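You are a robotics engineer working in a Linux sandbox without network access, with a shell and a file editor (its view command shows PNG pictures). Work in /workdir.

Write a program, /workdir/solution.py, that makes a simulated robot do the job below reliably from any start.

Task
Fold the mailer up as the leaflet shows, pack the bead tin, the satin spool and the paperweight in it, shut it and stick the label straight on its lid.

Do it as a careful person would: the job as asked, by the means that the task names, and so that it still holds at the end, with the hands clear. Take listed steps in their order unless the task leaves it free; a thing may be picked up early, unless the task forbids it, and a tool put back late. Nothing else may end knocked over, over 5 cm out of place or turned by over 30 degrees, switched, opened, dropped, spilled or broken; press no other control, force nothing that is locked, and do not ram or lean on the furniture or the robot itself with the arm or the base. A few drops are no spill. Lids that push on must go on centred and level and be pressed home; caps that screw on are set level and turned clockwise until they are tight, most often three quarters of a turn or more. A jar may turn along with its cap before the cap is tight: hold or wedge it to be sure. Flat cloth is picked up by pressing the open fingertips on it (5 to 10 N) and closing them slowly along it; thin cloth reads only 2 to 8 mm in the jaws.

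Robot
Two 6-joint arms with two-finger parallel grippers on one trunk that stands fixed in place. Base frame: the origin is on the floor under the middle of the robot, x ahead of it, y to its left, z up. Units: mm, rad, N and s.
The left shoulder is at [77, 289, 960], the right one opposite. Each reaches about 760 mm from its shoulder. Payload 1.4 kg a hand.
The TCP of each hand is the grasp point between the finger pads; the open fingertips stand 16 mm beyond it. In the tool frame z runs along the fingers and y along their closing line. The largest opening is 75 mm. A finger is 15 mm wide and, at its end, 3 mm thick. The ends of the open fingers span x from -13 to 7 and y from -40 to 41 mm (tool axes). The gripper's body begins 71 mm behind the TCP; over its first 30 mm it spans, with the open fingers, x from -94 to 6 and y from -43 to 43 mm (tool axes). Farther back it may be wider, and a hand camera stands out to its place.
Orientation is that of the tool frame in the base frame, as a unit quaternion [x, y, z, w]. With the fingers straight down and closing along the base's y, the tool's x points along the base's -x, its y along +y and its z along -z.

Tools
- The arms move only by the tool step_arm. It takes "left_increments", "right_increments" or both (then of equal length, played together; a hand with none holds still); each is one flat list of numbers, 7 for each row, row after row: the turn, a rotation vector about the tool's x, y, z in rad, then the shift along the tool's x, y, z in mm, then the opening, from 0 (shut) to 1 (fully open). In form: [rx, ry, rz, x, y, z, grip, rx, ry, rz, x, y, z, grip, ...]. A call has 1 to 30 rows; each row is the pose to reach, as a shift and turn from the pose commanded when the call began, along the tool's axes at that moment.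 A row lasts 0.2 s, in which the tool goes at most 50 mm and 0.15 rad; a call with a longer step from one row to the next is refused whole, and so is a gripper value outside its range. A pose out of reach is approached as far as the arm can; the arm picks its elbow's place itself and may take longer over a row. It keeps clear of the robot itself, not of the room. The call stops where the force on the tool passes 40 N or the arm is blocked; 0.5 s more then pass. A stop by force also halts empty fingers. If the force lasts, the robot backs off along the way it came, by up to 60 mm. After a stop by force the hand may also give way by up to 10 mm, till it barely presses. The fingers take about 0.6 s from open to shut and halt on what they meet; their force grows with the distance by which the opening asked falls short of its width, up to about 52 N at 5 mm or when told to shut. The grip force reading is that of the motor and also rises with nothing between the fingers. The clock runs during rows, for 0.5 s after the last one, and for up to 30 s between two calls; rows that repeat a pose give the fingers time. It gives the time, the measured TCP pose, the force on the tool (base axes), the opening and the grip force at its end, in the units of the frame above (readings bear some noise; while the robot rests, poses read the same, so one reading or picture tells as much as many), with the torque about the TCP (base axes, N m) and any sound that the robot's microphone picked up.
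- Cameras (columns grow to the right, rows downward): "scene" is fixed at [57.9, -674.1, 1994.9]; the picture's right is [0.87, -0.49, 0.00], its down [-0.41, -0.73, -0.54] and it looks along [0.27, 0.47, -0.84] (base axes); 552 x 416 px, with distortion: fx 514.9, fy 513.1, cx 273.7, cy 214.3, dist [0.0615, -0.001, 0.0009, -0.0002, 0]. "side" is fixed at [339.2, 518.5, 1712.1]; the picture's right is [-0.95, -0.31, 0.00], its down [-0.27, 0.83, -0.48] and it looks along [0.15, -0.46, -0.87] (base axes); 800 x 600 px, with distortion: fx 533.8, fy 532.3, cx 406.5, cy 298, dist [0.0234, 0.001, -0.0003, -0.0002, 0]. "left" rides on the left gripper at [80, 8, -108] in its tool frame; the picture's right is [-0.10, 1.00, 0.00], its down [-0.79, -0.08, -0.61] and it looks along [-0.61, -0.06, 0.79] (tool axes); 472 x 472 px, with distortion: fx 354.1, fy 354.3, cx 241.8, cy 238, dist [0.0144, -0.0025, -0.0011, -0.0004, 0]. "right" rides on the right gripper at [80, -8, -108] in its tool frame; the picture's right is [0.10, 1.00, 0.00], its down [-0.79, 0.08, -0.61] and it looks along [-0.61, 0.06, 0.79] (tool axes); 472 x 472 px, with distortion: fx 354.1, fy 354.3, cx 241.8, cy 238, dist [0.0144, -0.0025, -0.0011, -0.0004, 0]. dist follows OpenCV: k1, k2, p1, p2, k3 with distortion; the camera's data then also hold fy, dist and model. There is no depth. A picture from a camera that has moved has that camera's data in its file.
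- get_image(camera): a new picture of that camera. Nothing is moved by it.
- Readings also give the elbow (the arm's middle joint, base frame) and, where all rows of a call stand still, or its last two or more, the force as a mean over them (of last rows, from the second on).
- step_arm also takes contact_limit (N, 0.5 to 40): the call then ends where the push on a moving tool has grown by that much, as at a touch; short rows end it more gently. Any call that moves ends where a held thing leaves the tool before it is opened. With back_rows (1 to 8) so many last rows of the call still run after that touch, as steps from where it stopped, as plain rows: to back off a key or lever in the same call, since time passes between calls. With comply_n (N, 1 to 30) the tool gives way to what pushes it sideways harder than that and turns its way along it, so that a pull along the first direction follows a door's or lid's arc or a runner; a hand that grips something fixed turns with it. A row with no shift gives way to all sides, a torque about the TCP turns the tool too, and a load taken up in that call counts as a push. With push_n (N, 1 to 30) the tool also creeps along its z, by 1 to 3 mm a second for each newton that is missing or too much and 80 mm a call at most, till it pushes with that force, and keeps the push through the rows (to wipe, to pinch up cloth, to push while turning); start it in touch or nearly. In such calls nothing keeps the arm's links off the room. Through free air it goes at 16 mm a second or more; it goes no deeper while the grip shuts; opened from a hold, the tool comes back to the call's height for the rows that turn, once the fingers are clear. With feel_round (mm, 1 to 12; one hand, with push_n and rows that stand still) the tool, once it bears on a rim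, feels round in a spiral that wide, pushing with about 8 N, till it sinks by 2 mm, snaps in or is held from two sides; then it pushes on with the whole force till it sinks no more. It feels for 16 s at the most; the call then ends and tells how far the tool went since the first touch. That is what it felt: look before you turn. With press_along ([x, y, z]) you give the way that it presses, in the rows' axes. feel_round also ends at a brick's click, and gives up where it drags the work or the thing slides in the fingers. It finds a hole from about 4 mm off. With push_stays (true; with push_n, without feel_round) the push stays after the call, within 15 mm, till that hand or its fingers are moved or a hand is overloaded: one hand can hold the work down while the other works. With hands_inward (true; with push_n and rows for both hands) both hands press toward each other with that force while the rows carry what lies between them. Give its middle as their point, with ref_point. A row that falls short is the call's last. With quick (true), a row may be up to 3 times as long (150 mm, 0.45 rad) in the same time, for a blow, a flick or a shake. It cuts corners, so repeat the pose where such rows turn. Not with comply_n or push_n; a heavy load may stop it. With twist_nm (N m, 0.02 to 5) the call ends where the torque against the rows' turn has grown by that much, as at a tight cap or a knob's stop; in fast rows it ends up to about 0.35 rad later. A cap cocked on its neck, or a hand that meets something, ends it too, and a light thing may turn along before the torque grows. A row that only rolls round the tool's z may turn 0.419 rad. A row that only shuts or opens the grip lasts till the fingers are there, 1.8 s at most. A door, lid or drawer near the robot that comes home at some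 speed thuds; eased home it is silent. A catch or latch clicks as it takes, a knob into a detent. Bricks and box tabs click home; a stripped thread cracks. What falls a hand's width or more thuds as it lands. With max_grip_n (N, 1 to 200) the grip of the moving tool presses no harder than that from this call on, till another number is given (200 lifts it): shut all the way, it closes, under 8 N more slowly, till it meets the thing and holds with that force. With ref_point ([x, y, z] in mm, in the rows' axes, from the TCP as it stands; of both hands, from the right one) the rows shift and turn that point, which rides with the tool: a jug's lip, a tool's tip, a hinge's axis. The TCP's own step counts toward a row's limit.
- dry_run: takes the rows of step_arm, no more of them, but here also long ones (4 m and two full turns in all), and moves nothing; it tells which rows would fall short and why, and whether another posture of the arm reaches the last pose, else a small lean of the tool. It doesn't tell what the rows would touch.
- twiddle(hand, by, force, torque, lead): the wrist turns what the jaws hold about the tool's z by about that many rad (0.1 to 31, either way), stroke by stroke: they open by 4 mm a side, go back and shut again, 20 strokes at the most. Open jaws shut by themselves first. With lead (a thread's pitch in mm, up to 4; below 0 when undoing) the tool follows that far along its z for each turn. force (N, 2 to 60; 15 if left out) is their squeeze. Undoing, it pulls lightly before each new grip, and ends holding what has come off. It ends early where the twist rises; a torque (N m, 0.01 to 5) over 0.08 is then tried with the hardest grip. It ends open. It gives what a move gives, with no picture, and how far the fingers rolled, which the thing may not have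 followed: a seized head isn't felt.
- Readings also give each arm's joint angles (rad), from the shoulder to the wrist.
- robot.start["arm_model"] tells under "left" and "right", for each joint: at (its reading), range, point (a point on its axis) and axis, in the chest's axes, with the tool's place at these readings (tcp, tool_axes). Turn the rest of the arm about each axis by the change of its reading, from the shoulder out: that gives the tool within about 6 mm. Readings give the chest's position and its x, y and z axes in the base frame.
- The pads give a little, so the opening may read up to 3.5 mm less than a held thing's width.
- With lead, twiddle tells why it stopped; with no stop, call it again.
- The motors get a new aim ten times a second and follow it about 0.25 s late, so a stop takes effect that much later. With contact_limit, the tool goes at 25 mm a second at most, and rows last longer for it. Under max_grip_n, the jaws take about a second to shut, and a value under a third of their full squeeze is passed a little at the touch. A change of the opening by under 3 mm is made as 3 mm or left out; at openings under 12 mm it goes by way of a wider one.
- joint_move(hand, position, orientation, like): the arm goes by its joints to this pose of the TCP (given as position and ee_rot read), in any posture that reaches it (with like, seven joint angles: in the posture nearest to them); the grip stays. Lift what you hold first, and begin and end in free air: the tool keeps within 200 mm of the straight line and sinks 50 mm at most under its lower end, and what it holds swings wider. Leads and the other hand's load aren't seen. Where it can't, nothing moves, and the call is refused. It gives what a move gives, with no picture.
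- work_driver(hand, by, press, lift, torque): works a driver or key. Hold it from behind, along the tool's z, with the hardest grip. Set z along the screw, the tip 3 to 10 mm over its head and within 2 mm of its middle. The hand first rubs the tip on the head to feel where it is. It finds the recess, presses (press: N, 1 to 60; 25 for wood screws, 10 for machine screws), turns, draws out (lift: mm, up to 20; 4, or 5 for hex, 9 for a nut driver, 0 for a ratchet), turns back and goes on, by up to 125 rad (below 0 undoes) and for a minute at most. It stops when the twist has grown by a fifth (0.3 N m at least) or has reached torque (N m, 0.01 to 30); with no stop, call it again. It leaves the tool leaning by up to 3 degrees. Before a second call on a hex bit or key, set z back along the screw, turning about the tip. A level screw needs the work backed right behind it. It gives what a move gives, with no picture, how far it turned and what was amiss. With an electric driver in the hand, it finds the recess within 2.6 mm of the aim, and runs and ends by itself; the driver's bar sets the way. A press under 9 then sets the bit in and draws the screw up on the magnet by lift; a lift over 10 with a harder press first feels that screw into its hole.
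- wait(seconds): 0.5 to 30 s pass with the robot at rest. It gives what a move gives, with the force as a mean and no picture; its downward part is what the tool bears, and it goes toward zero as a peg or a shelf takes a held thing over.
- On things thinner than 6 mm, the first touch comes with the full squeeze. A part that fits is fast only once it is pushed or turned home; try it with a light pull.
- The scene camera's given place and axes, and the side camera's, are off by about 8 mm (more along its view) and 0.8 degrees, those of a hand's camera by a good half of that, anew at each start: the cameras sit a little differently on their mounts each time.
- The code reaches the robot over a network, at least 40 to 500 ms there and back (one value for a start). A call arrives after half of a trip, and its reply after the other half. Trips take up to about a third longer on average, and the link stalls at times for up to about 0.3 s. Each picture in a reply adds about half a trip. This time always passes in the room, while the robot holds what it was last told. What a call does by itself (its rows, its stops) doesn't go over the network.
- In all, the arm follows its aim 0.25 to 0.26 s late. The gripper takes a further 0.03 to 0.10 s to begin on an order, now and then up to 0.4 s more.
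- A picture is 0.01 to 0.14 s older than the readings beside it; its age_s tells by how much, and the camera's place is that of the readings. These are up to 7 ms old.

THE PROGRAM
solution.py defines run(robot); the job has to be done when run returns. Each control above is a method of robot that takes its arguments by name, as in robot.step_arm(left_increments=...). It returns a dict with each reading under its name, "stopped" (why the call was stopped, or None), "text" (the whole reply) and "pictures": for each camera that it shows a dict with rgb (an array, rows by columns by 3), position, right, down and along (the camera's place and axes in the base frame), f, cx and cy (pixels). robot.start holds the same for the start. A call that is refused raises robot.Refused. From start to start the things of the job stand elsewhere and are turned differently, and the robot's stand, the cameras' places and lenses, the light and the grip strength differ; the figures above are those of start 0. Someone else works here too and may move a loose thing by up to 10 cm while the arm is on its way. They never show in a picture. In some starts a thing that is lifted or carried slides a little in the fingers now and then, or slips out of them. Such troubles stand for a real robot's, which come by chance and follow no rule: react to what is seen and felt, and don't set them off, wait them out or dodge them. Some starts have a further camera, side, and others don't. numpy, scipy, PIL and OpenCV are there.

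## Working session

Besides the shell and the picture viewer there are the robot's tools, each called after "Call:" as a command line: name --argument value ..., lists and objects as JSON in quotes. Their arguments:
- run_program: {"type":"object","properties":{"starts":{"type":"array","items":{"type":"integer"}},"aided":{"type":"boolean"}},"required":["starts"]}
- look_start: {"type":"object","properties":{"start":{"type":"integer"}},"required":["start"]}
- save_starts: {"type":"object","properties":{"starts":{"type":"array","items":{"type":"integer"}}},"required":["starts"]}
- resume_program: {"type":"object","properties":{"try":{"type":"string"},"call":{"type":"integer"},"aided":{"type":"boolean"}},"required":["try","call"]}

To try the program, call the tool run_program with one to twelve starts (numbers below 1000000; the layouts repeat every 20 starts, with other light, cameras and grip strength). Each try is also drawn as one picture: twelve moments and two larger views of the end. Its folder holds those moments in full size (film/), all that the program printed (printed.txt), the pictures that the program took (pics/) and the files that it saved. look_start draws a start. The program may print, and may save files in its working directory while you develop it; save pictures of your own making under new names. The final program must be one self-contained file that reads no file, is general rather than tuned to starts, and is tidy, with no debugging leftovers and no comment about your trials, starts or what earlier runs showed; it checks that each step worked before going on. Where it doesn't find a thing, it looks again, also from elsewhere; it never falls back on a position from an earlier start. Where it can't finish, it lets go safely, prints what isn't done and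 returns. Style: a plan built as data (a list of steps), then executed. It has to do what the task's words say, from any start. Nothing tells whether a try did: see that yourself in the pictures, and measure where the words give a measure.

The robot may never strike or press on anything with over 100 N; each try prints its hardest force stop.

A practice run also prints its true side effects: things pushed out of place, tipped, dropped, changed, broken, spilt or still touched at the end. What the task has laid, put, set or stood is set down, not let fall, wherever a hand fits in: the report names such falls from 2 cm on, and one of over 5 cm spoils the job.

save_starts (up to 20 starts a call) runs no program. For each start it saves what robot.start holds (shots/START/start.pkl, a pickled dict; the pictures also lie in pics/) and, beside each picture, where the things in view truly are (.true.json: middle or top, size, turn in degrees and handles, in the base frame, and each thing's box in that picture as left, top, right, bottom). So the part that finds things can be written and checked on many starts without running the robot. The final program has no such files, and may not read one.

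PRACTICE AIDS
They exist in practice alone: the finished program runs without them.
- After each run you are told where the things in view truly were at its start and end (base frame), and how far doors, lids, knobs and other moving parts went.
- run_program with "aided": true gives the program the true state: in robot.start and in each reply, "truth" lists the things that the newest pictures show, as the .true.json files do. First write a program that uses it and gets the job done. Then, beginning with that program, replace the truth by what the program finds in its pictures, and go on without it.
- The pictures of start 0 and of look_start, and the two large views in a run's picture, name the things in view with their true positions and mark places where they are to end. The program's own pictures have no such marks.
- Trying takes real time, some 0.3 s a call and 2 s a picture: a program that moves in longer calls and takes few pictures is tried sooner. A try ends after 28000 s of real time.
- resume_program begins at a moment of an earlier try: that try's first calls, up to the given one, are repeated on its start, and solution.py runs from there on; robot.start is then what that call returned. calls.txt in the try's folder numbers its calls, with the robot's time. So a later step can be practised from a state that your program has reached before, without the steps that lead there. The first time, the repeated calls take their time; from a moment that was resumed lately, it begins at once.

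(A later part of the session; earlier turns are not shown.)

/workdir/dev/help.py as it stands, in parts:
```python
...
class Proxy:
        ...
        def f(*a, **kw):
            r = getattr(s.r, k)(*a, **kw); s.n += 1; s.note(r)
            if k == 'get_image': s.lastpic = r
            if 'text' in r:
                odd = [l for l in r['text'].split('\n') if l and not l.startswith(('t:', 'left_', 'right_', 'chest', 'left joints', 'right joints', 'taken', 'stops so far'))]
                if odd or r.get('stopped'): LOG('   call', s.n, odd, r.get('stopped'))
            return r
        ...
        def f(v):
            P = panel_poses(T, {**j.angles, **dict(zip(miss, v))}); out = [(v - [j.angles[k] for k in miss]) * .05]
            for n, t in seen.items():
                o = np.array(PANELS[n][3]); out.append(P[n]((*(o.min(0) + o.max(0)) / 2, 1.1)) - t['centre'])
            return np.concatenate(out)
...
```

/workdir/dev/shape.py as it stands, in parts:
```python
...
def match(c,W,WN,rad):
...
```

Call:
run_program --starts '[60,62,63,65,68,71,74,77]' --aided true

```text
start 60: the program ran to its end; ended at 465 s after 229 calls; force stops 0; side effects: none; picture: runs/100_start60/film.png
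truly, at the start (base frame, mm): mailer middle [403.0, 73.0, 741.0], turned -71.0 degrees; bead tin middle [478.0, -280.0, 758.0], turned -98.0 degrees; mailer inside top [407.0, 75.0, 743.0], turned -71.0 degrees; satin spool middle [392.0, -260.0, 758.0], turned -98.0 degrees; paperweight middle [565.0, -287.0, 758.0], turned -92.0 degrees; label middle [434.0, 377.0, 815.0], turned -93.0 degrees; label feeder middle [472.0, 375.0, 777.0], turned -93.0 degrees; mailer left inner wall middle [343.0, 253.0, 741.0], turned to 0.0 degrees (shut 90.0, open 0.0); mailer left wall top middle [354.0, 220.0, 741.0], turned to 0.0 degrees (shut 90.0, open 0.0); mailer left outer wall middle [365.0, 187.0, 741.0], turned to -0.0 degrees (shut 90.0, open 0.0); mailer left front ear middle [289.0, 150.0, 741.0], turned to -0.0 degrees (shut 90.0, open 0.0); mailer left back ear middle [448.0, 203.0, 741.0], turned to 0.0 degrees (shut 90.0, open 0.0); order picking board middle [478.0, -275.0, 744.0], turned -98.0 degrees; mailer left lid wing middle [532.0, 222.0, 741.0], turned to 0.0 degrees (shut 90.0, open 0.0)
truly, at the end (base frame, mm): mailer middle [404.0, 31.0, 741.0], turned -104.0 degrees; bead tin middle [478.0, -280.0, 758.0], turned -98.0 degrees; mailer inside top [408.0, 30.0, 743.0], turned -104.0 degrees; satin spool middle [392.0, -260.0, 758.0], turned -98.0 degrees; paperweight middle [565.0, -287.0, 758.0], turned -92.0 degrees; label middle [434.0, 377.0, 815.0], turned -93.0 degrees; mailer right inner wall middle [360.0, -149.0, 759.0], turned to 0.9 degrees (shut 90.0, open 0.0); mailer left front ear middle [348.0, 156.0, 742.0], turned to 0.0 degrees (shut 90.0, open 0.0); mailer right wall top middle [368.0, -120.0, 743.0], turned to 27.1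 degrees (shut 90.0, open 0.0); mailer right front ear middle [297.0, -55.0, 742.0], turned to 0.0 degrees (shut 90.0, open 0.0); mailer right outer wall middle [376.0, -86.0, 742.0], turned to 0.0 degrees (shut 90.0, open 0.0); mailer left inner wall middle [448.0, 213.0, 752.0], turned to 0.0 degrees (shut 90.0, open 0.0); mailer front wall middle [321.0, 51.0, 742.0], turned to 0.0 degrees (shut 90.0, open 0.0); mailer left wall top middle [440.0, 181.0, 743.0], turned to 14.8 degrees (shut 90.0, open 0.0); mailer left outer wall middle [432.0, 147.0, 742.0], turned to 0.2 degrees (shut 90.0, open 0.0); mailer right back ear middle [460.0, -95.0, 742.0], turned to 0.0 degrees (shut 90.0, open 0.0)
truly, parts that move: mailer left inner wall turns from 90 (shut) to 0 (open) degrees: 0 at the start, -0.2 to 15 on the way, 0 at the end; mailer left wall top turns from 90 (shut) to 0 (open) degrees: 0 at the start, -0.3 to 37.9 on the way, 14.8 at the end; mailer left outer wall turns from 90 (shut) to 0 (open) degrees: -0 at the start, -0 to 7 on the way, 0.2 at the end; mailer left front ear turns from 90 (shut) to 0 (open) degrees: -0 at the start, -0 to -0 on the way, 0 at the end; mailer left back ear turns from 90 (shut) to 0 (open) degrees: 0 at the start, 0 to 0 on the way, 0 at the end; mailer left lid wing turns from 90 (shut) to 0 (open) degrees: 0 at the start, 0 to 0 on the way, 0 at the end; mailer right inner wall turns from 90 (shut) to 0 (open) degrees: 0 at the start, -1.6 to 14 on the way, 0.9 at the end; mailer right front ear turns from 90 (shut) to 0 (open) degrees: -0 at the start, -0 to -0 on the way, 0 at the end
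crease the left side: the card's edge keeps slipping off the finger
END

start 62: the program ran to its end; ended at 507 s after 237 calls; force stops 0; side effects: none; picture: runs/100_start62/film.png
truly, at the start (base frame, mm): mailer middle [299.0, 158.0, 741.0], turned -79.0 degrees; bead tin middle [390.0, -183.0, 758.0], turned 67.0 degrees; mailer inside top [303.0, 159.0, 743.0], turned -79.0 degrees; satin spool middle [468.0, -225.0, 758.0], turned 67.0 degrees; paperweight middle [307.0, -154.0, 758.0], turned 73.0 degrees; label middle [341.0, 496.0, 815.0], turned -86.0 degrees; mailer left outer wall middle [277.0, 276.0, 741.0], turned to -0.0 degrees (shut 90.0, open 0.0); mailer left back ear middle [361.0, 280.0, 741.0], turned to 0.0 degrees (shut 90.0, open 0.0); mailer left wall top middle [270.0, 310.0, 741.0], turned to 0.0 degrees (shut 90.0, open 0.0); mailer back wall middle [383.0, 174.0, 741.0], turned to -0.0 degrees (shut 90.0, open 0.0); mailer left inner wall middle [264.0, 344.0, 741.0], turned to 0.0 degrees (shut 90.0, open 0.0); mailer left front ear middle [196.0, 249.0, 741.0], turned to -0.0 degrees (shut 90.0, open 0.0); mailer front wall middle [215.0, 142.0, 741.0], turned to 0.0 degrees (shut 90.0, open 0.0); mailer left lid wing middle [447.0, 288.0, 741.0], turned to 0.0 degrees (shut 90.0, open 0.0); mailer lid middle [465.0, 189.0, 741.0], turned to -0.0 degrees (shut 90.0, open 0.0); order picking board middle [388.0, -188.0, 744.0], turned 67.0 degrees
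truly, at the end (base frame, mm): mailer middle [304.0, 187.0, 741.0], turned -114.0 degrees; bead tin middle [390.0, -183.0, 758.0], turned 67.0 degrees; mailer inside top [307.0, 185.0, 743.0], turned -114.0 degrees; satin spool middle [468.0, -225.0, 758.0], turned 67.0 degrees; paperweight middle [307.0, -154.0, 758.0], turned 73.0 degrees; label middle [341.0, 496.0, 815.0], turned -86.0 degrees; mailer left front ear middle [270.0, 320.0, 742.0], turned to 0.0 degrees (shut 90.0, open 0.0); mailer left inner wall middle [378.0, 357.0, 757.0], turned to -1.4 degrees (shut 90.0, open 0.0); mailer left wall top middle [365.0, 328.0, 743.0], turned to 25.1 degrees (shut 90.0, open 0.0); label feeder middle [379.0, 498.0, 777.0], turned -86.0 degrees; mailer left outer wall middle [352.0, 297.0, 742.0], turned to 0.1 degrees (shut 90.0, open 0.0); mailer front wall middle [226.0, 221.0, 742.0], turned to 0.1 degrees (shut 90.0, open 0.0); mailer right inner wall middle [228.0, 13.0, 742.0], turned to 0.0 degrees (shut 90.0, open 0.0); mailer right wall top middle [242.0, 45.0, 742.0], turned to 0.3 degrees (shut 90.0, open 0.0); mailer right outer wall middle [256.0, 77.0, 742.0], turned to 0.1 degrees (shut 90.0, open 0.0); mailer left back ear middle [424.0, 253.0, 742.0], turned to 0.0 degrees (shut 90.0, open 0.0)
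truly, parts that move: mailer left outer wall turns from 90 (shut) to 0 (open) degrees: -0 at the start, -0 to 7.1 on the way, 0.1 at the end; mailer left back ear turns from 90 (shut) to 0 (open) degrees: 0 at the start, 0 to 0 on the way, 0 at the end; mailer left wall top turns from 90 (shut) to 0 (open) degrees: 0 at the start, 0 to 29.9 on the way, 25.1 at the end; mailer back wall turns from 90 (shut) to 0 (open) degrees: -0 at the start, -0 to -0 on the way, 0 at the end; mailer left inner wall turns from 90 (shut) to 0 (open) degrees: 0 at the start, -1.4 to 14.9 on the way, -1.4 at the end; mailer left front ear turns from 90 (shut) to 0 (open) degrees: -0 at the start, -0 to -0 on the way, 0 at the end; mailer front wall turns from 90 (shut) to 0 (open) degrees: 0 at the start, 0 to 0.1 on the way, 0.1 at the end; mailer left lid wing turns from 90 (shut) to 0 (open) degrees: 0 at the start, 0 to 0 on the way, -0 at the end
END

start 63: the program ran to its end; ended at 645 s after 271 calls; force stops 0; side effects: none; picture: runs/100_start63/film.png
truly, at the start (base frame, mm): mailer middle [370.0, 125.0, 741.0], turned -89.0 degrees; bead tin middle [383.0, -231.0, 758.0], turned -75.0 degrees; mailer inside top [374.0, 125.0, 743.0], turned -89.0 degrees; satin spool middle [295.0, -245.0, 758.0], turned -75.0 degrees; paperweight middle [466.0, -203.0, 758.0], turned -69.0 degrees; label middle [397.0, 457.0, 815.0], turned -113.0 degrees; mailer left outer wall middle [368.0, 245.0, 741.0], turned to -0.0 degrees (shut 90.0, open 0.0); mailer front wall middle [285.0, 124.0, 741.0], turned to 0.0 degrees (shut 90.0, open 0.0); mailer left front ear middle [284.0, 233.0, 741.0], turned to -0.0 degrees (shut 90.0, open 0.0); mailer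 left wall top middle [368.0, 280.0, 741.0], turned to 0.0 degrees (shut 90.0, open 0.0); mailer back wall middle [456.0, 127.0, 741.0], turned to -0.0 degrees (shut 90.0, open 0.0); mailer left back ear middle [453.0, 235.0, 741.0], turned to 0.0 degrees (shut 90.0, open 0.0); mailer left inner wall middle [367.0, 314.0, 741.0], turned to 0.0 degrees (shut 90.0, open 0.0); mailer right outer wall middle [372.0, 5.0, 741.0], turned to -0.0 degrees (shut 90.0, open 0.0); mailer right front ear middle [288.0, 15.0, 741.0], turned to -0.0 degrees (shut 90.0, open 0.0); mailer right back ear middle [456.0, 18.0, 741.0], turned to 0.0 degrees (shut 90.0, open 0.0)
truly, at the end (base frame, mm): mailer middle [356.0, 106.0, 741.0], turned -113.0 degrees; bead tin middle [383.0, -231.0, 758.0], turned -75.0 degrees; mailer inside top [359.0, 104.0, 743.0], turned -113.0 degrees; satin spool middle [295.0, -245.0, 758.0], turned -75.0 degrees; paperweight middle [466.0, -203.0, 758.0], turned -69.0 degrees; label middle [397.0, 457.0, 815.0], turned -113.0 degrees; mailer left front ear middle [321.0, 238.0, 742.0], turned to 0.0 degrees (shut 90.0, open 0.0); mailer right inner wall middle [284.0, -64.0, 760.0], turned to 0.7 degrees (shut 90.0, open 0.0); mailer left wall top middle [416.0, 248.0, 742.0], turned to -0.5 degrees (shut 90.0, open 0.0); mailer left outer wall middle [402.0, 216.0, 742.0], turned to 0.5 degrees (shut 90.0, open 0.0); label feeder middle [432.0, 442.0, 777.0], turned -113.0 degrees; mailer left inner wall middle [429.0, 280.0, 742.0], turned to -0.4 degrees (shut 90.0, open 0.0); mailer right wall top middle [296.0, -37.0, 743.0], turned to 28.1 degrees (shut 90.0, open 0.0); mailer front wall middle [277.0, 139.0, 742.0], turned to 0.1 degrees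 (shut 90.0, open 0.0); mailer right outer wall middle [309.0, -5.0, 742.0], turned to 0.0 degrees (shut 90.0, open 0.0); mailer right front ear middle [236.0, 38.0, 742.0], turned to 0.0 degrees (shut 90.0, open 0.0)
truly, parts that move: mailer left outer wall turns from 90 (shut) to 0 (open) degrees: -0 at the start, -0 to 5.8 on the way, 0.5 at the end; mailer front wall turns from 90 (shut) to 0 (open) degrees: 0 at the start, 0 to 0.1 on the way, 0.1 at the end; mailer left front ear turns from 90 (shut) to 0 (open) degrees: -0 at the start, -0 to -0 on the way, 0 at the end; mailer left wall top turns from 90 (shut) to 0 (open) degrees: 0 at the start, -0.6 to 10 on the way, -0.5 at the end; mailer back wall turns from 90 (shut) to 0 (open) degrees: -0 at the start, -0 to -0 on the way, 0 at the end; mailer left back ear turns from 90 (shut) to 0 (open) degrees: 0 at the start, 0 to 0 on the way, 0 at the end; mailer left inner wall turns from 90 (shut) to 0 (open) degrees: 0 at the start, -0.5 to 9.5 on the way, -0.4 at the end; mailer right outer wall turns from 90 (shut) to 0 (open) degrees: -0 at the start, -0.1 to 9.2 on the way, 0 at the end
END

start 65: the program ran to its end; ended at 381 s after 182 calls; force stops 0; side effects: none; picture: runs/100_start65/film.png
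truly, at the start (base frame, mm): mailer middle [456.0, 39.0, 741.0], turned -70.0 degrees; bead tin middle [451.0, -263.0, 758.0], turned -81.0 degrees; mailer inside top [460.0, 40.0, 743.0], turned -70.0 degrees; satin spool middle [362.0, -267.0, 758.0], turned -81.0 degrees; paperweight middle [537.0, -245.0, 758.0], turned -75.0 degrees; label middle [385.0, 387.0, 815.0], turned -107.0 degrees; order picking board middle [450.0, -258.0, 744.0], turned -81.0 degrees; mailer right front ear middle [414.0, -92.0, 741.0], turned to -0.0 degrees (shut 90.0, open 0.0); mailer left front ear middle [340.0, 112.0, 741.0], turned to -0.0 degrees (shut 90.0, open 0.0); mailer right inner wall middle [520.0, -139.0, 741.0], turned to 0.0 degrees (shut 90.0, open 0.0); mailer right wall top middle [509.0, -107.0, 741.0], turned to 0.0 degrees (shut 90.0, open 0.0); mailer right outer wall middle [497.0, -74.0, 741.0], turned to -0.0 degrees (shut 90.0, open 0.0); mailer front wall middle [376.0, 10.0, 741.0], turned to 0.0 degrees (shut 90.0, open 0.0); mailer left outer wall middle [415.0, 152.0, 741.0], turned to -0.0 degrees (shut 90.0, open 0.0); mailer left wall top middle [403.0, 184.0, 741.0], turned to 0.0 degrees (shut 90.0, open 0.0); mailer left inner wall middle [391.0, 217.0, 741.0], turned to 0.0 degrees (shut 90.0, open 0.0)
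truly, at the end (base frame, mm): mailer middle [387.0, 42.0, 741.0], turned -109.0 degrees; bead tin middle [451.0, -263.0, 758.0], turned -81.0 degrees; mailer inside top [391.0, 41.0, 743.0], turned -109.0 degrees; satin spool middle [362.0, -267.0, 758.0], turned -81.0 degrees; paperweight middle [537.0, -245.0, 758.0], turned -75.0 degrees; label middle [385.0, 387.0, 815.0], turned -107.0 degrees; mailer right inner wall middle [328.0, -133.0, 759.0], turned to 1.0 degrees (shut 90.0, open 0.0); mailer left front ear middle [342.0, 172.0, 742.0], turned to 0.0 degrees (shut 90.0, open 0.0); mailer right wall top middle [338.0, -104.0, 743.0], turned to 27.2 degrees (shut 90.0, open 0.0); mailer right front ear middle [272.0, -34.0, 742.0], turned to 0.0 degrees (shut 90.0, open 0.0); mailer right outer wall middle [349.0, -72.0, 742.0], turned to 0.0 degrees (shut 90.0, open 0.0); label feeder middle [421.0, 376.0, 777.0], turned -107.0 degrees; mailer left inner wall middle [446.0, 218.0, 758.0], turned to -0.9 degrees (shut 90.0, open 0.0); mailer front wall middle [306.0, 69.0, 742.0], turned to 0.1 degrees (shut 90.0, open 0.0); mailer left wall top middle [436.0, 188.0, 743.0], turned to 26.3 degrees (shut 90.0, open 0.0); mailer left outer wall middle [425.0, 156.0, 742.0], turned to 0.0 degrees (shut 90.0, open 0.0)
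truly, parts that move: mailer right front ear turns from 90 (shut) to 0 (open) degrees: -0 at the start, -0 to -0 on the way, 0 at the end; mailer left front ear turns from 90 (shut) to 0 (open) degrees: -0 at the start, -0 to -0 on the way, 0 at the end; mailer right inner wall turns from 90 (shut) to 0 (open) degrees: 0 at the start, -1.5 to 14.9 on the way, 1 at the end; mailer right wall top turns from 90 (shut) to 0 (open) degrees: 0 at the start, 0 to 60.6 on the way, 27.2 at the end; mailer right outer wall turns from 90 (shut) to 0 (open) degrees: -0 at the start, -0 to 9.7 on the way, 0 at the end; mailer front wall turns from 90 (shut) to 0 (open) degrees: 0 at the start, 0 to 0.1 on the way, 0.1 at the end; mailer left outer wall turns from 90 (shut) to 0 (open) degrees: -0 at the start, -0 to 7.2 on the way, 0 at the end; mailer left wall top turns from 90 (shut) to 0 (open) degrees: 0 at the start, 0 to 37.7 on the way, 26.3 at the end
END

start 68: the program ran to its end; ended at 699 s after 280 calls; force stops 0; side effects: none; picture: runs/100_start68/film.png
truly, at the start (base frame, mm): mailer middle [362.0, 151.0, 741.0], turned -53.0 degrees; bead tin middle [358.0, -192.0, 758.0], turned -102.0 degrees; mailer inside top [365.0, 154.0, 743.0], turned -53.0 degrees; satin spool middle [274.0, -165.0, 758.0], turned -102.0 degrees; paperweight middle [445.0, -206.0, 758.0], turned -96.0 degrees; label middle [279.0, 497.0, 815.0], turned -116.0 degrees; mailer right front ear middle [361.0, 14.0, 741.0], turned to -0.0 degrees (shut 90.0, open 0.0); mailer front wall middle [294.0, 100.0, 741.0], turned to 0.0 degrees (shut 90.0, open 0.0); order picking board middle [359.0, -187.0, 744.0], turned -102.0 degrees; mailer right outer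 wall middle [435.0, 56.0, 741.0], turned to -0.0 degrees (shut 90.0, open 0.0); mailer left front ear middle [229.0, 187.0, 741.0], turned to -0.0 degrees (shut 90.0, open 0.0); mailer right wall top middle [456.0, 28.0, 741.0], turned to 0.0 degrees (shut 90.0, open 0.0); mailer left outer wall middle [289.0, 247.0, 741.0], turned to -0.0 degrees (shut 90.0, open 0.0); mailer right inner wall middle [476.0, 1.0, 741.0], turned to 0.0 degrees (shut 90.0, open 0.0); mailer left wall top middle [268.0, 275.0, 741.0], turned to 0.0 degrees (shut 90.0, open 0.0); mailer back wall middle [430.0, 203.0, 741.0], turned to -0.0 degrees (shut 90.0, open 0.0)
truly, at the end (base frame, mm): mailer middle [341.0, 190.0, 741.0], turned -111.0 degrees; bead tin middle [358.0, -192.0, 758.0], turned -102.0 degrees; mailer inside top [345.0, 189.0, 743.0], turned -111.0 degrees; satin spool middle [274.0, -165.0, 758.0], turned -102.0 degrees; paperweight middle [445.0, -206.0, 758.0], turned -96.0 degrees; label middle [279.0, 497.0, 815.0], turned -116.0 degrees; label feeder middle [313.0, 480.0, 777.0], turned -116.0 degrees; mailer left front ear middle [301.0, 322.0, 742.0], turned to 0.0 degrees (shut 90.0, open 0.0); mailer right inner wall middle [275.0, 13.0, 742.0], turned to -0.0 degrees (shut 90.0, open 0.0); mailer left inner wall middle [407.0, 366.0, 752.0], turned to -1.5 degrees (shut 90.0, open 0.0); mailer right wall top middle [287.0, 45.0, 742.0], turned to 0.2 degrees (shut 90.0, open 0.0); mailer left wall top middle [395.0, 335.0, 743.0], turned to 16.5 degrees (shut 90.0, open 0.0); mailer right outer wall middle [299.0, 78.0, 742.0], turned to 0.1 degrees (shut 90.0, open 0.0); mailer left outer wall middle [383.0, 303.0, 742.0], turned to 0.3 degrees (shut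 90.0, open 0.0); mailer front wall middle [261.0, 220.0, 742.0], turned to 0.0 degrees (shut 90.0, open 0.0); mailer right back ear middle [382.0, 59.0, 742.0], turned to 0.1 degrees (shut 90.0, open 0.0)
truly, parts that move: mailer right front ear turns from 90 (shut) to 0 (open) degrees: -0 at the start, -0 to -0 on the way, 0 at the end; mailer front wall turns from 90 (shut) to 0 (open) degrees: 0 at the start, 0 to 0.1 on the way, 0 at the end; mailer right outer wall turns from 90 (shut) to 0 (open) degrees: -0 at the start, -0 to 4.1 on the way, 0.1 at the end; mailer left front ear turns from 90 (shut) to 0 (open) degrees: -0 at the start, -0 to -0 on the way, 0 at the end; mailer right wall top turns from 90 (shut) to 0 (open) degrees: 0 at the start, -0.4 to 9.1 on the way, 0.2 at the end; mailer left outer wall turns from 90 (shut) to 0 (open) degrees: -0 at the start, -0 to 7.1 on the way, 0.3 at the end; mailer right inner wall turns from 90 (shut) to 0 (open) degrees: 0 at the start, -0.4 to 8.8 on the way, -0 at the end; mailer left wall top turns from 90 (shut) to 0 (open) degrees: 0 at the start, -0.4 to 30.1 on the way, 16.5 at the end
END

start 71: the program ran to its end; ended at 614 s after 307 calls; force stops 0; side effects: none; picture: runs/100_start71/film.png
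truly, at the start (base frame, mm): mailer middle [301.0, 65.0, 741.0], turned -95.0 degrees; bead tin middle [361.0, -258.0, 758.0], turned -88.0 degrees; mailer inside top [305.0, 64.0, 743.0], turned -95.0 degrees; satin spool middle [273.0, -252.0, 758.0], turned -88.0 degrees; paperweight middle [449.0, -249.0, 758.0], turned -82.0 degrees; label middle [335.0, 397.0, 815.0], turned -97.0 degrees; mailer right inner wall middle [286.0, -124.0, 741.0], turned to 0.0 degrees (shut 90.0, open 0.0); mailer right wall top middle [289.0, -90.0, 741.0], turned to 0.0 degrees (shut 90.0, open 0.0); mailer right outer wall middle [292.0, -55.0, 741.0], turned to -0.0 degrees (shut 90.0, open 0.0); mailer back wall middle [387.0, 58.0, 741.0], turned to -0.0 degrees (shut 90.0, open 0.0); mailer left outer wall middle [311.0, 184.0, 741.0], turned to -0.0 degrees (shut 90.0, open 0.0); mailer front wall middle [216.0, 71.0, 741.0], turned to 0.0 degrees (shut 90.0, open 0.0); mailer left back ear middle [394.0, 166.0, 741.0], turned to 0.0 degrees (shut 90.0, open 0.0); mailer right back ear middle [377.0, -50.0, 741.0], turned to 0.0 degrees (shut 90.0, open 0.0); mailer left front ear middle [226.0, 180.0, 741.0], turned to -0.0 degrees (shut 90.0, open 0.0); mailer left wall top middle [314.0, 219.0, 741.0], turned to 0.0 degrees (shut 90.0, open 0.0)
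truly, at the end (base frame, mm): mailer middle [325.0, 96.0, 741.0], turned -112.0 degrees; bead tin middle [361.0, -258.0, 758.0], turned -88.0 degrees; mailer inside top [329.0, 94.0, 743.0], turned -112.0 degrees; satin spool middle [273.0, -252.0, 758.0], turned -88.0 degrees; paperweight middle [449.0, -249.0, 758.0], turned -82.0 degrees; label middle [335.0, 397.0, 815.0], turned -97.0 degrees; mailer left front ear middle [288.0, 228.0, 742.0], turned to 0.0 degrees (shut 90.0, open 0.0); label feeder middle [373.0, 392.0, 777.0], turned -97.0 degrees; mailer left inner wall middle [395.0, 267.0, 758.0], turned to 0.8 degrees (shut 90.0, open 0.0); mailer left wall top middle [383.0, 239.0, 743.0], turned to 25.9 degrees (shut 90.0, open 0.0); mailer left outer wall middle [370.0, 207.0, 742.0], turned to 0.0 degrees (shut 90.0, open 0.0); mailer right inner wall middle [254.0, -80.0, 742.0], turned to 0.1 degrees (shut 90.0, open 0.0); mailer front wall middle [246.0, 127.0, 742.0], turned to 0.2 degrees (shut 90.0, open 0.0); mailer right wall top middle [267.0, -48.0, 742.0], turned to 0.3 degrees (shut 90.0, open 0.0); mailer right outer wall middle [280.0, -16.0, 742.0], turned to 0.0 degrees (shut 90.0, open 0.0); mailer right back ear middle [363.0, -37.0, 742.0], turned to 0.2 degrees (shut 90.0, open 0.0)
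truly, parts that move: mailer right inner wall turns from 90 (shut) to 0 (open) degrees: 0 at the start, -0.3 to 7.8 on the way, 0.1 at the end; mailer right wall top turns from 90 (shut) to 0 (open) degrees: 0 at the start, -0.4 to 8 on the way, 0.3 at the end; mailer right outer wall turns from 90 (shut) to 0 (open) degrees: -0 at the start, -0 to 3.6 on the way, 0 at the end; mailer back wall turns from 90 (shut) to 0 (open) degrees: -0 at the start, -0 to 0.1 on the way, 0 at the end; mailer left outer wall turns from 90 (shut) to 0 (open) degrees: -0 at the start, -0 to 12.7 on the way, 0 at the end; mailer front wall turns from 90 (shut) to 0 (open) degrees: 0 at the start, 0 to 0.2 on the way, 0.2 at the end; mailer left back ear turns from 90 (shut) to 0 (open) degrees: 0 at the start, 0 to 0 on the way, 0 at the end; mailer right back ear turns from 90 (shut) to 0 (open) degrees: 0 at the start, 0 to 0.2 on the way, 0.2 at the end
crease the left side: the card's edge keeps slipping off the finger
END

start 74: the program ran to its end; ended at 424 s after 191 calls; force stops 0; side effects: none; picture: runs/100_start74/film.png
truly, at the start (base frame, mm): mailer middle [356.0, 108.0, 741.0], turned -88.0 degrees; bead tin middle [399.0, -214.0, 758.0], turned -74.0 degrees; mailer inside top [360.0, 108.0, 743.0], turned -88.0 degrees; satin spool middle [312.0, -230.0, 758.0], turned -74.0 degrees; paperweight middle [482.0, -185.0, 758.0], turned -68.0 degrees; label middle [371.0, 424.0, 815.0], turned -107.0 degrees; mailer left outer wall middle [352.0, 228.0, 741.0], turned to -0.0 degrees (shut 90.0, open 0.0); mailer left wall top middle [350.0, 263.0, 741.0], turned to 0.0 degrees (shut 90.0, open 0.0); mailer left front ear middle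 [268.0, 213.0, 741.0], turned to -0.0 degrees (shut 90.0, open 0.0); mailer left back ear middle [436.0, 220.0, 741.0], turned to 0.0 degrees (shut 90.0, open 0.0); mailer front wall middle [271.0, 105.0, 741.0], turned to 0.0 degrees (shut 90.0, open 0.0); mailer back wall middle [442.0, 111.0, 741.0], turned to -0.0 degrees (shut 90.0, open 0.0); mailer left inner wall middle [349.0, 297.0, 741.0], turned to 0.0 degrees (shut 90.0, open 0.0); mailer left lid wing middle [522.0, 215.0, 741.0], turned to 0.0 degrees (shut 90.0, open 0.0); mailer lid middle [526.0, 115.0, 741.0], turned to -0.0 degrees (shut 90.0, open 0.0); mailer right outer wall middle [361.0, -12.0, 741.0], turned to -0.0 degrees (shut 90.0, open 0.0)
truly, at the end (base frame, mm): mailer middle [365.0, 107.0, 741.0], turned -111.0 degrees; bead tin middle [399.0, -214.0, 758.0], turned -74.0 degrees; mailer inside top [369.0, 105.0, 743.0], turned -111.0 degrees; satin spool middle [312.0, -230.0, 758.0], turned -74.0 degrees; paperweight middle [482.0, -185.0, 758.0], turned -68.0 degrees; label middle [371.0, 424.0, 815.0], turned -107.0 degrees; mailer left front ear middle [325.0, 238.0, 742.0], turned to 0.0 degrees (shut 90.0, open 0.0); mailer right inner wall middle [301.0, -66.0, 760.0], turned to 0.9 degrees (shut 90.0, open 0.0); label feeder middle [408.0, 412.0, 777.0], turned -107.0 degrees; mailer left inner wall middle [429.0, 277.0, 764.0], turned to -0.1 degrees (shut 90.0, open 0.0); mailer right wall top middle [311.0, -38.0, 743.0], turned to 28.0 degrees (shut 90.0, open 0.0); mailer front wall middle [286.0, 137.0, 742.0], turned to 0.1 degrees (shut 90.0, open 0.0); mailer left wall top middle [419.0, 251.0, 744.0], turned to 35.6 degrees (shut 90.0, open 0.0); mailer left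 outer wall middle [407.0, 219.0, 742.0], turned to 0.2 degrees (shut 90.0, open 0.0); mailer right outer wall middle [323.0, -6.0, 742.0], turned to 0.1 degrees (shut 90.0, open 0.0); mailer right front ear middle [248.0, 34.0, 742.0], turned to 0.0 degrees (shut 90.0, open 0.0)
truly, parts that move: mailer left outer wall turns from 90 (shut) to 0 (open) degrees: -0 at the start, -0 to 5.5 on the way, 0.2 at the end; mailer left wall top turns from 90 (shut) to 0 (open) degrees: 0 at the start, 0 to 74.4 on the way, 35.6 at the end; mailer left front ear turns from 90 (shut) to 0 (open) degrees: -0 at the start, -0 to -0 on the way, 0 at the end; mailer left back ear turns from 90 (shut) to 0 (open) degrees: 0 at the start, 0 to 0.1 on the way, 0.1 at the end; mailer front wall turns from 90 (shut) to 0 (open) degrees: 0 at the start, 0 to 0.1 on the way, 0.1 at the end; mailer back wall turns from 90 (shut) to 0 (open) degrees: -0 at the start, -0 to -0 on the way, 0 at the end; mailer left inner wall turns from 90 (shut) to 0 (open) degrees: 0 at the start, -0.1 to 14.9 on the way, -0.1 at the end; mailer left lid wing turns from 90 (shut) to 0 (open) degrees: 0 at the start, 0 to 0 on the way, 0 at the end
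crease the left side: the hands have no room for it
END

start 77: the program ran to its end; ended at 439 s after 188 calls; force stops 0; side effects: none; picture: runs/100_start77/film.png
truly, at the start (base frame, mm): mailer middle [321.0, 126.0, 741.0], turned -75.0 degrees; bead tin middle [302.0, -227.0, 758.0], turned -106.0 degrees; mailer inside top [325.0, 127.0, 743.0], turned -75.0 degrees; satin spool middle [220.0, -194.0, 758.0], turned -106.0 degrees; paperweight middle [388.0, -246.0, 758.0], turned -100.0 degrees; label middle [349.0, 403.0, 815.0], turned -56.0 degrees; mailer front wall middle [239.0, 104.0, 741.0], turned to 0.0 degrees (shut 90.0, open 0.0); order picking board middle [304.0, -222.0, 744.0], turned -106.0 degrees; mailer right inner wall middle [369.0, -57.0, 741.0], turned to 0.0 degrees (shut 90.0, open 0.0); mailer back wall middle [404.0, 147.0, 741.0], turned to -0.0 degrees (shut 90.0, open 0.0); mailer left outer wall middle [291.0, 242.0, 741.0], turned to -0.0 degrees (shut 90.0, open 0.0); mailer right wall top middle [360.0, -24.0, 741.0], turned to 0.0 degrees (shut 90.0, open 0.0); mailer left front ear middle [212.0, 209.0, 741.0], turned to -0.0 degrees (shut 90.0, open 0.0); mailer right outer wall middle [352.0, 9.0, 741.0], turned to -0.0 degrees (shut 90.0, open 0.0); mailer right front ear middle [267.0, -1.0, 741.0], turned to -0.0 degrees (shut 90.0, open 0.0); mailer left back ear middle [375.0, 252.0, 741.0], turned to 0.0 degrees (shut 90.0, open 0.0)
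truly, at the end (base frame, mm): mailer middle [327.0, 79.0, 741.0], turned -106.0 degrees; bead tin middle [302.0, -227.0, 758.0], turned -106.0 degrees; mailer inside top [331.0, 78.0, 743.0], turned -106.0 degrees; satin spool middle [220.0, -194.0, 758.0], turned -106.0 degrees; paperweight middle [388.0, -246.0, 758.0], turned -100.0 degrees; label middle [349.0, 403.0, 815.0], turned -56.0 degrees; mailer left inner wall middle [378.0, 256.0, 761.0], turned to 0.9 degrees (shut 90.0, open 0.0); mailer right inner wall middle [275.0, -99.0, 758.0], turned to 1.0 degrees (shut 90.0, open 0.0); mailer left front ear middle [276.0, 207.0, 742.0], turned to 0.0 degrees (shut 90.0, open 0.0); label feeder middle [381.0, 424.0, 777.0], turned -56.0 degrees; mailer left wall top middle [370.0, 228.0, 743.0], turned to 30.1 degrees (shut 90.0, open 0.0); mailer right wall top middle [284.0, -69.0, 743.0], turned to 25.0 degrees (shut 90.0, open 0.0); mailer left outer wall middle [360.0, 194.0, 741.0], turned to -0.0 degrees (shut 90.0, open 0.0); mailer right outer wall middle [293.0, -36.0, 742.0], turned to 0.0 degrees (shut 90.0, open 0.0); mailer right front ear middle [216.0, -2.0, 742.0], turned to 0.0 degrees (shut 90.0, open 0.0); order picking board middle [304.0, -222.0, 744.0], turned -106.0 degrees
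truly, parts that move: mailer front wall turns from 90 (shut) to 0 (open) degrees: 0 at the start, 0 to 0.1 on the way, 0.1 at the end; mailer right inner wall turns from 90 (shut) to 0 (open) degrees: 0 at the start, -1.5 to 14.8 on the way, 1 at the end; mailer back wall turns from 90 (shut) to 0 (open) degrees: -0 at the start, -0 to -0 on the way, 0 at the end; mailer left outer wall turns from 90 (shut) to 0 (open) degrees: -0 at the start, -0 to 8.7 on the way, -0 at the end; mailer right wall top turns from 90 (shut) to 0 (open) degrees: 0 at the start, 0 to 55.8 on the way, 25 at the end; mailer left front ear turns from 90 (shut) to 0 (open) degrees: -0 at the start, -0 to -0 on the way, 0 at the end; mailer right outer wall turns from 90 (shut) to 0 (open) degrees: -0 at the start, -0.1 to 12.6 on the way, 0 at the end; mailer right front ear turns from 90 (shut) to 0 (open) degrees: -0 at the start, -0 to -0 on the way, 0 at the end
END
```

```bash
cd /workdir; for s in 60 62 63 65 68 71 74 77; do echo "== $s"; grep -E "^##|^[0-9]+ a\[|STOP|!!" runs/100_start$s/log.txt | python3 -c "
import sys,re,numpy as np
out=''
for l in sys.stdin:
    if l.startswith(('##','STOP','!!')): out+='\n'+l.strip().replace('crease the ','')[:22]; continue
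    m=re.match(r'\d+ a\[(-?\d+)\] (\w) at\[(.*?)\] err\[(.*?)\] felt\[(.*?)\]',l); a=int(m[1]); s=1 if m[2]=='l' else -1
    e=np.array(m[4].split(),float); f=np.array(m[5].split(),float); r=np.array([s*np.cos(np.radians(a)),np.sin(np.radians(a))]); t=np.array([-s*np.sin(np.radians(a)),np.cos(np.radians(a))])
    out+=f' {a}:e{e[1:]@r:.0f},{e[1:]@t:.0f} f{-f[1:]@r:.1f},{f[1:]@t:.1f}'+(' |' if a==21 else '')
print(out[1:].split('\n',1)[1])
" | cut -c1-420; done
```

```text
== 60
## right side 0 call 8 0:e-2,1 f-0.3,0.3 0:e-0,-2 f10.5,-2.3 7:e-0,-1 f7.8,0.7 21:e-0,-0 f5.9,1.5 | 35:e-0,-2 f3.7,2.8 42:e1,-4 f4.3,2.4 56:e-6,11 f1.2,0.4 84:e-4,10 f0.7,-0.2
## right side 1 call 1
## left side 0 call 12 0:e-1,16 f2.4,-6.6 0:e-35,14 f0.6,0.4 7:e-30,16 f-0.7,0.4 21:e-20,17 f-1.3,0.6 | 0:e-1,16 f2.3,-6.9 0:e-36,13 f0.6,-0.3 7:e-30,15 f-0.5,-0.2 21:e-20,17 f0.1,-0.6 | 0:e-2,16 f2.1,-6.8 0:e-4,18 f12.4,-16.6 7:e-26,20 f1.1,-0.7 21:e-19,16 f-0.5,0.1 | 0:e-2,16 f2.0,-6.2 0:e-3,18 f12.5,-17.9 7:e-27,20 f1.1,-1.1 21:e-20,17 f0.1,-0.7 | 0:e-0,2 f0.7,-2.3 0:e2,2 f12.9,-6.3 7:e2,1 f9.4,-1.2 21:e-17,14 f-0
!!  left side the card
## left side 1 call 16 0:e0,2 f0.7,-2.2 0:e1,2 f12.7,-6.5 7:e1,-1 f8.5,0.6 21:e2,0 f7.8,-0.1 | 35:e-8,10 f0.3,1.1 42:e-7,11 f0.8,0.2 56:e-4,10 f0.0,0.0 84:e-1,5 f1.0,0.4
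## left side 2 call 18 0:e-2,0 f-0.2,0.1 0:e1,-2 f11.0,-3.3 7:e1,-3 f7.9,1.2 21:e0,1 f5.9,1.5 | 35:e0,-2 f4.6,1.9 42:e2,-3 f4.6,2.1 56:e-1,-4 f3.3,2.5 84:e-6,9 f0.4,-0.1
STOP could not left si
== 62
## right side 0 call 8 0:e-0,1 f0.1,-0.2 0:e-1,1 f10.9,-3.7 7:e-1,2 f8.2,-0.6 21:e-17,16 f1.0,1.0 | 0:e-1,0 f-0.2,0.4 0:e-1,1 f11.0,-4.0 7:e-1,2 f8.3,-0.6 21:e-18,16 f0.8,1.0 | 0:e-1,1 f0.0,-0.3 0:e-1,1 f10.9,-4.0 7:e-1,3 f8.4,-0.7 21:e-1,4 f6.3,0.7 | 35:e-10,12 f0.7,0.7 42:e-9,12 f0.0,0.4 56:e-4,12 f1.4,-0.0 84:e1,7 f0.6,0.1
## right side 1 call 1 0:e0,0 f0.3,-0.7 0:e-0,-0 f10.8,-3.3 7:e-1,3 f8.5,-1.1 21:e-1,3 f6.6,0.5 | 35:e-11,14 f-0.0,0.7 42:e-10,12 f0.3,0.3 56:e-6,12 f0.2,-0.2 84:e-1,6 f0.6,0.1
## right side 2 call 1 0:e-0,0 f-0.2,0.3 0:e-1,0 f10.8,-3.7 7:e-1,1 f8.1,0.1 21:e-17,13 f1.1,1.1 | 0:e1,0 f0.2,-0.3 0:e-1,0 f10.9,-3.5 7:e-1,2 f8.1,-0.3 21:e-19,17 f0.9,0.7 | 0:e-1,0 f-0.1,0.1 0:e-1,0 f10.7,-3.4 7:e-1,2 f8.2,-0.5 21:e-19,16 f0.4,1.1 | 0:e-0,-0 f0.0,-0.1 0:e-1,-0 f10.7,-3.3 7:e-1,2 f8.0,0.2 21:e-18,16 f0.9,1.0 | 0:e-0,-0 f-0.1,0.5 0:e-1,-1 f10.7,-3.2 7:e-1,2 f8.3,-0.6 21:e-1,2 f6.1,1.5 | 35:e-9,11 f0.
STOP could not right s
## left side 0 call 19 0:e-0,2 f0.0,-0.1 0:e2,2 f11.4,-5.1 7:e0,-3 f7.6,2.1 21:e-0,-2 f5.4,2.8 | 35:e1,-3 f3.6,3.4 42:e2,-4 f3.5,3.4 56:e1,-5 f3.3,2.9 84:e-3,9 f0.8,0.3
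== 63
## right side 0 call 8 0:e0,2 f0.2,-0.3 0:e1,1 f11.4,-4.4 7:e1,2 f8.6,-0.5 21:e0,2 f6.6,0.5 | 35:e-11,13 f-0.3,1.3 42:e-9,13 f0.2,0.4 56:e-6,12 f-0.5,0.1 84:e-2,7 f-0.0,-0.1
## right side 1 call 1 0:e-1,1 f-0.1,0.1 0:e-0,1 f11.1,-4.0 7:e-1,1 f8.1,-0.2 21:e-0,2 f6.4,0.9 | 35:e0,-1 f4.3,2.0 42:e2,-1 f5.1,1.8 56:e1,-5 f3.5,2.7 84:e-2,5 f-0.5,0.4
## right side 2 call 1
## left side 0 call 15 0:e-1,4 f-0.1,-0.8 0:e2,5 f11.6,-6.3 7:e0,-2 f7.6,1.7 21:e0,-3 f5.7,2.8 | 35:e0,-6 f3.5,3.5 42:e-5,3 f2.2,2.1 56:e-13,14 f-0.1,-0.3 84:e-5,10 f1.3,-0.0
## left side 1 call 19 0:e0,3 f0.4,-1.5 0:e0,3 f12.0,-5.8 7:e0,1 f8.2,0.5 21:e-0,0 f5.5,1.9 | 35:e-10,10 f0.0,0.9 42:e-10,12 f-1.0,0.6 56:e-6,12 f-0.1,-0.4 84:e0,7 f0.9,0.0
## left side 2 call 23 0:e-2,2 f-0.2,-1.0 0:e1,2 f11.2,-3.6 7:e-0,-1 f7.8,1.1 21:e0,-2 f5.6,2.6 | 35:e-0,-6 f3.7,3.6 42:e-16,13 f-0.1,0.4 56:e-12,14 f0.2,-0.3 84:e-5,10 f0.7,-0.1
STOP could not left si
== 65
## right side 0 call 8 0:e-1,1 f0.1,0.0 0:e-1,1 f11.1,-4.4 7:e-1,1 f8.0,0.2 21:e-1,1 f6.2,1.2 | 35:e1,-1 f4.3,2.2 42:e2,-1 f5.5,1.5 56:e2,-2 f4.3,2.1 84:e-2,4 f-0.8,0.5
## right side 1 call 1
## left side 0 call 14 0:e-0,-0 f0.0,0.3 0:e1,0 f11.2,-3.8 7:e0,-4 f7.6,2.0 21:e-0,-1 f5.9,1.9 | 35:e0,-5 f3.9,3.3 42:e1,-6 f3.9,3.1 56:e-2,-4 f2.3,2.8 84:e-6,8 f-0.6,0.2
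== 68
## right side 0 call 8 0:e-0,2 f0.3,-0.6 0:e1,1 f11.2,-4.4 7:e1,3 f8.9,-0.9 21:e0,2 f6.2,1.3 | 35:e-5,6 f2.0,1.7 42:e-9,16 f-0.5,0.5 56:e-4,15 f0.2,-0.2 84:e-0,7 f-0.3,-0.3
## right side 1 call 1 0:e-0,1 f0.4,-1.0 0:e0,0 f11.0,-3.9 7:e1,2 f8.3,0.0 21:e0,3 f6.6,0.8 | 35:e-5,5 f1.7,1.8 42:e-9,17 f0.4,0.1 56:e-4,14 f-0.4,0.1 84:e-1,7 f-0.0,-0.4
## right side 2 call 1 0:e0,0 f0.1,-0.5 0:e0,-0 f10.9,-3.7 7:e1,3 f8.4,-0.4 21:e0,2 f6.5,0.8 | 35:e-11,16 f-0.5,1.1 42:e-9,16 f-0.5,0.5 56:e-3,15 f0.1,-0.2 84:e-1,7 f0.2,0.2
STOP could not right s
## left side 0 call 19 0:e1,1 f0.2,-1.1 0:e4,1 f11.6,-4.9 7:e3,-3 f7.7,2.4 21:e-20,9 f0.2,2.0 | 0:e0,1 f0.2,-0.3 0:e4,1 f11.5,-3.5 7:e3,-3 f7.8,2.6 21:e2,-3 f5.6,3.3 | 35:e-16,11 f0.2,0.5 42:e-14,13 f-0.3,0.4 56:e-10,12 f-0.4,0.0 84:e-3,9 f0.8,-0.2
## left side 1 call 21 0:e0,1 f0.1,-0.2 0:e1,0 f11.0,-2.8 7:e0,-3 f7.5,2.7 21:e-0,-2 f5.3,3.1 | 35:e-10,9 f1.4,1.0 42:e-16,12 f-0.5,0.5 56:e-10,12 f0.5,-0.3 84:e-3,10 f-0.2,-0.3
## left side 2 call 23 0:e0,-0 f0.0,0.9 0:e2,-2 f11.3,-3.5 7:e0,-5 f7.4,3.1 21:e0,-4 f5.3,3.7 | 35:e-0,-5 f3.3,4.0 42:e1,-6 f2.5,4.4 56:e0,-6 f1.9,3.8 84:e-5,9 f0.2,0.1
STOP could not left si
== 71
## right side 0 call 8 0:e0,3 f0.6,-1.5 0:e-0,3 f12.0,-6.1 7:e-0,2 f8.4,-1.0 21:e-0,1 f6.2,1.2 | 35:e-6,11 f1.2,1.1 42:e-7,13 f-0.3,0.8 56:e-4,12 f-0.5,0.2 84:e-0,6 f0.9,0.2
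## right side 1 call 1 0:e-0,2 f0.6,-1.7 0:e-0,2 f11.8,-5.6 7:e-0,2 f8.3,-0.9 21:e-0,2 f6.6,0.8 | 35:e-7,11 f0.5,1.3 42:e-8,13 f-0.7,0.6 56:e-4,11 f-0.4,0.1 84:e-1,6 f0.6,0.0
## right side 2 call 1 0:e-0,4 f0.8,-1.5 0:e-0,3 f12.1,-6.0 7:e-0,1 f8.0,0.2 21:e0,3 f7.0,0.4 | 35:e-8,12 f-0.3,1.5 42:e-8,15 f-0.9,0.8 56:e-3,14 f0.1,0.0 84:e-1,6 f-0.2,-0.2
STOP could not right s
## left side 0 call 17 0:e-0,27 f0.5,-9.5 0:e-48,8 f2.4,-3.5 7:e-43,11 f-0.7,0.2 21:e-31,14 f-0.7,0.1 | 0:e0,28 f0.5,-9.0 0:e-48,7 f1.6,-1.0 7:e-43,10 f-0.6,-0.1 21:e-31,15 f-0.5,-0.4 | 0:e-3,29 f0.1,-8.5 0:e-48,8 f2.0,-2.6 7:e-42,10 f-0.4,-0.1 21:e-30,16 f-0.1,-0.6 | 0:e-4,28 f0.1,-9.6 0:e-46,8 f2.8,-4.0 7:e-42,11 f-0.5,-0.4 21:e-31,15 f-0.1,-0.8 | 0:e-7,30 f-0.1,-10.9 0:e-50,8 f2.0,-3.5 7:e-42,10 f-0.3,-0.6 21:e-31
!!  left side the card
## left side 1 call 23 0:e0,3 f0.1,-1.1 0:e5,3 f12.3,-5.5 7:e3,-1 f8.3,1.5 21:e3,-4 f5.9,2.8 | 35:e-18,12 f-0.0,0.6 42:e-17,13 f0.3,-0.3 56:e-12,14 f0.1,-0.3 84:e-5,9 f0.4,-0.0
## left side 2 call 28 0:e-1,1 f-0.1,-0.3 0:e4,2 f12.1,-5.5 7:e3,-4 f8.0,2.5 21:e-26,13 f0.4,0.6 | 0:e-0,2 f0.0,-0.4 0:e4,2 f11.8,-5.0 7:e3,-5 f7.6,2.6 21:e1,-1 f5.7,1.6 | 35:e-5,-0 f2.5,2.6 42:e-4,-1 f2.7,2.4 56:e-4,-1 f1.2,2.5 84:e-4,0 f0.9,1.8
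== 74
## right side 0 call 8 0:e0,0 f0.1,0.0 0:e0,0 f10.9,-3.6 7:e0,1 f7.9,0.3 21:e-0,1 f5.9,1.5 | 35:e0,-2 f3.9,2.5 42:e2,-3 f4.2,2.5 56:e1,-3 f3.0,2.6 84:e-2,3 f-0.8,0.6
## right side 1 call 1
## left side 0 call 12
!!  left side the hand
## left side 1 call 15 0:e-1,1 f-0.1,0.1 0:e2,1 f11.6,-4.8 7:e1,-4 f7.8,2.2 21:e0,-3 f5.5,2.7 | 35:e-0,-5 f3.1,4.0 42:e0,-5 f2.7,3.9 56:e-2,-2 f1.3,2.8 84:e-2,3 f0.8,1.3
== 77
## right side 0 call 8 0:e-0,1 f-0.1,0.2 0:e-1,2 f10.8,-3.8 7:e-1,1 f8.3,-0.8 21:e-1,2 f5.9,1.1 | 35:e0,-0 f4.6,1.9 42:e1,-2 f4.6,1.9 56:e1,-4 f3.6,2.7 84:e-3,3 f-0.3,0.7
## right side 1 call 1
## left side 0 call 12 0:e0,3 f0.1,-0.9 0:e-0,2 f11.2,-5.5 7:e-1,-2 f7.6,2.1 21:e-1,-3 f5.4,3.0 | 35:e0,-4 f4.4,2.7 42:e-13,11 f-0.2,0.6 56:e-9,11 f0.1,-0.1 84:e-4,9 f-0.8,-0.4
## left side 1 call 16 0:e-0,0 f0.0,-0.4 0:e-0,-1 f11.0,-3.1 7:e-0,-3 f7.5,2.6 21:e-1,-2 f5.5,2.9 | 35:e0,-2 f3.9,2.7 42:e1,-2 f3.9,2.6 56:e-1,-2 f2.0,2.8 84:e-4,-1 f-0.8,1.8
```

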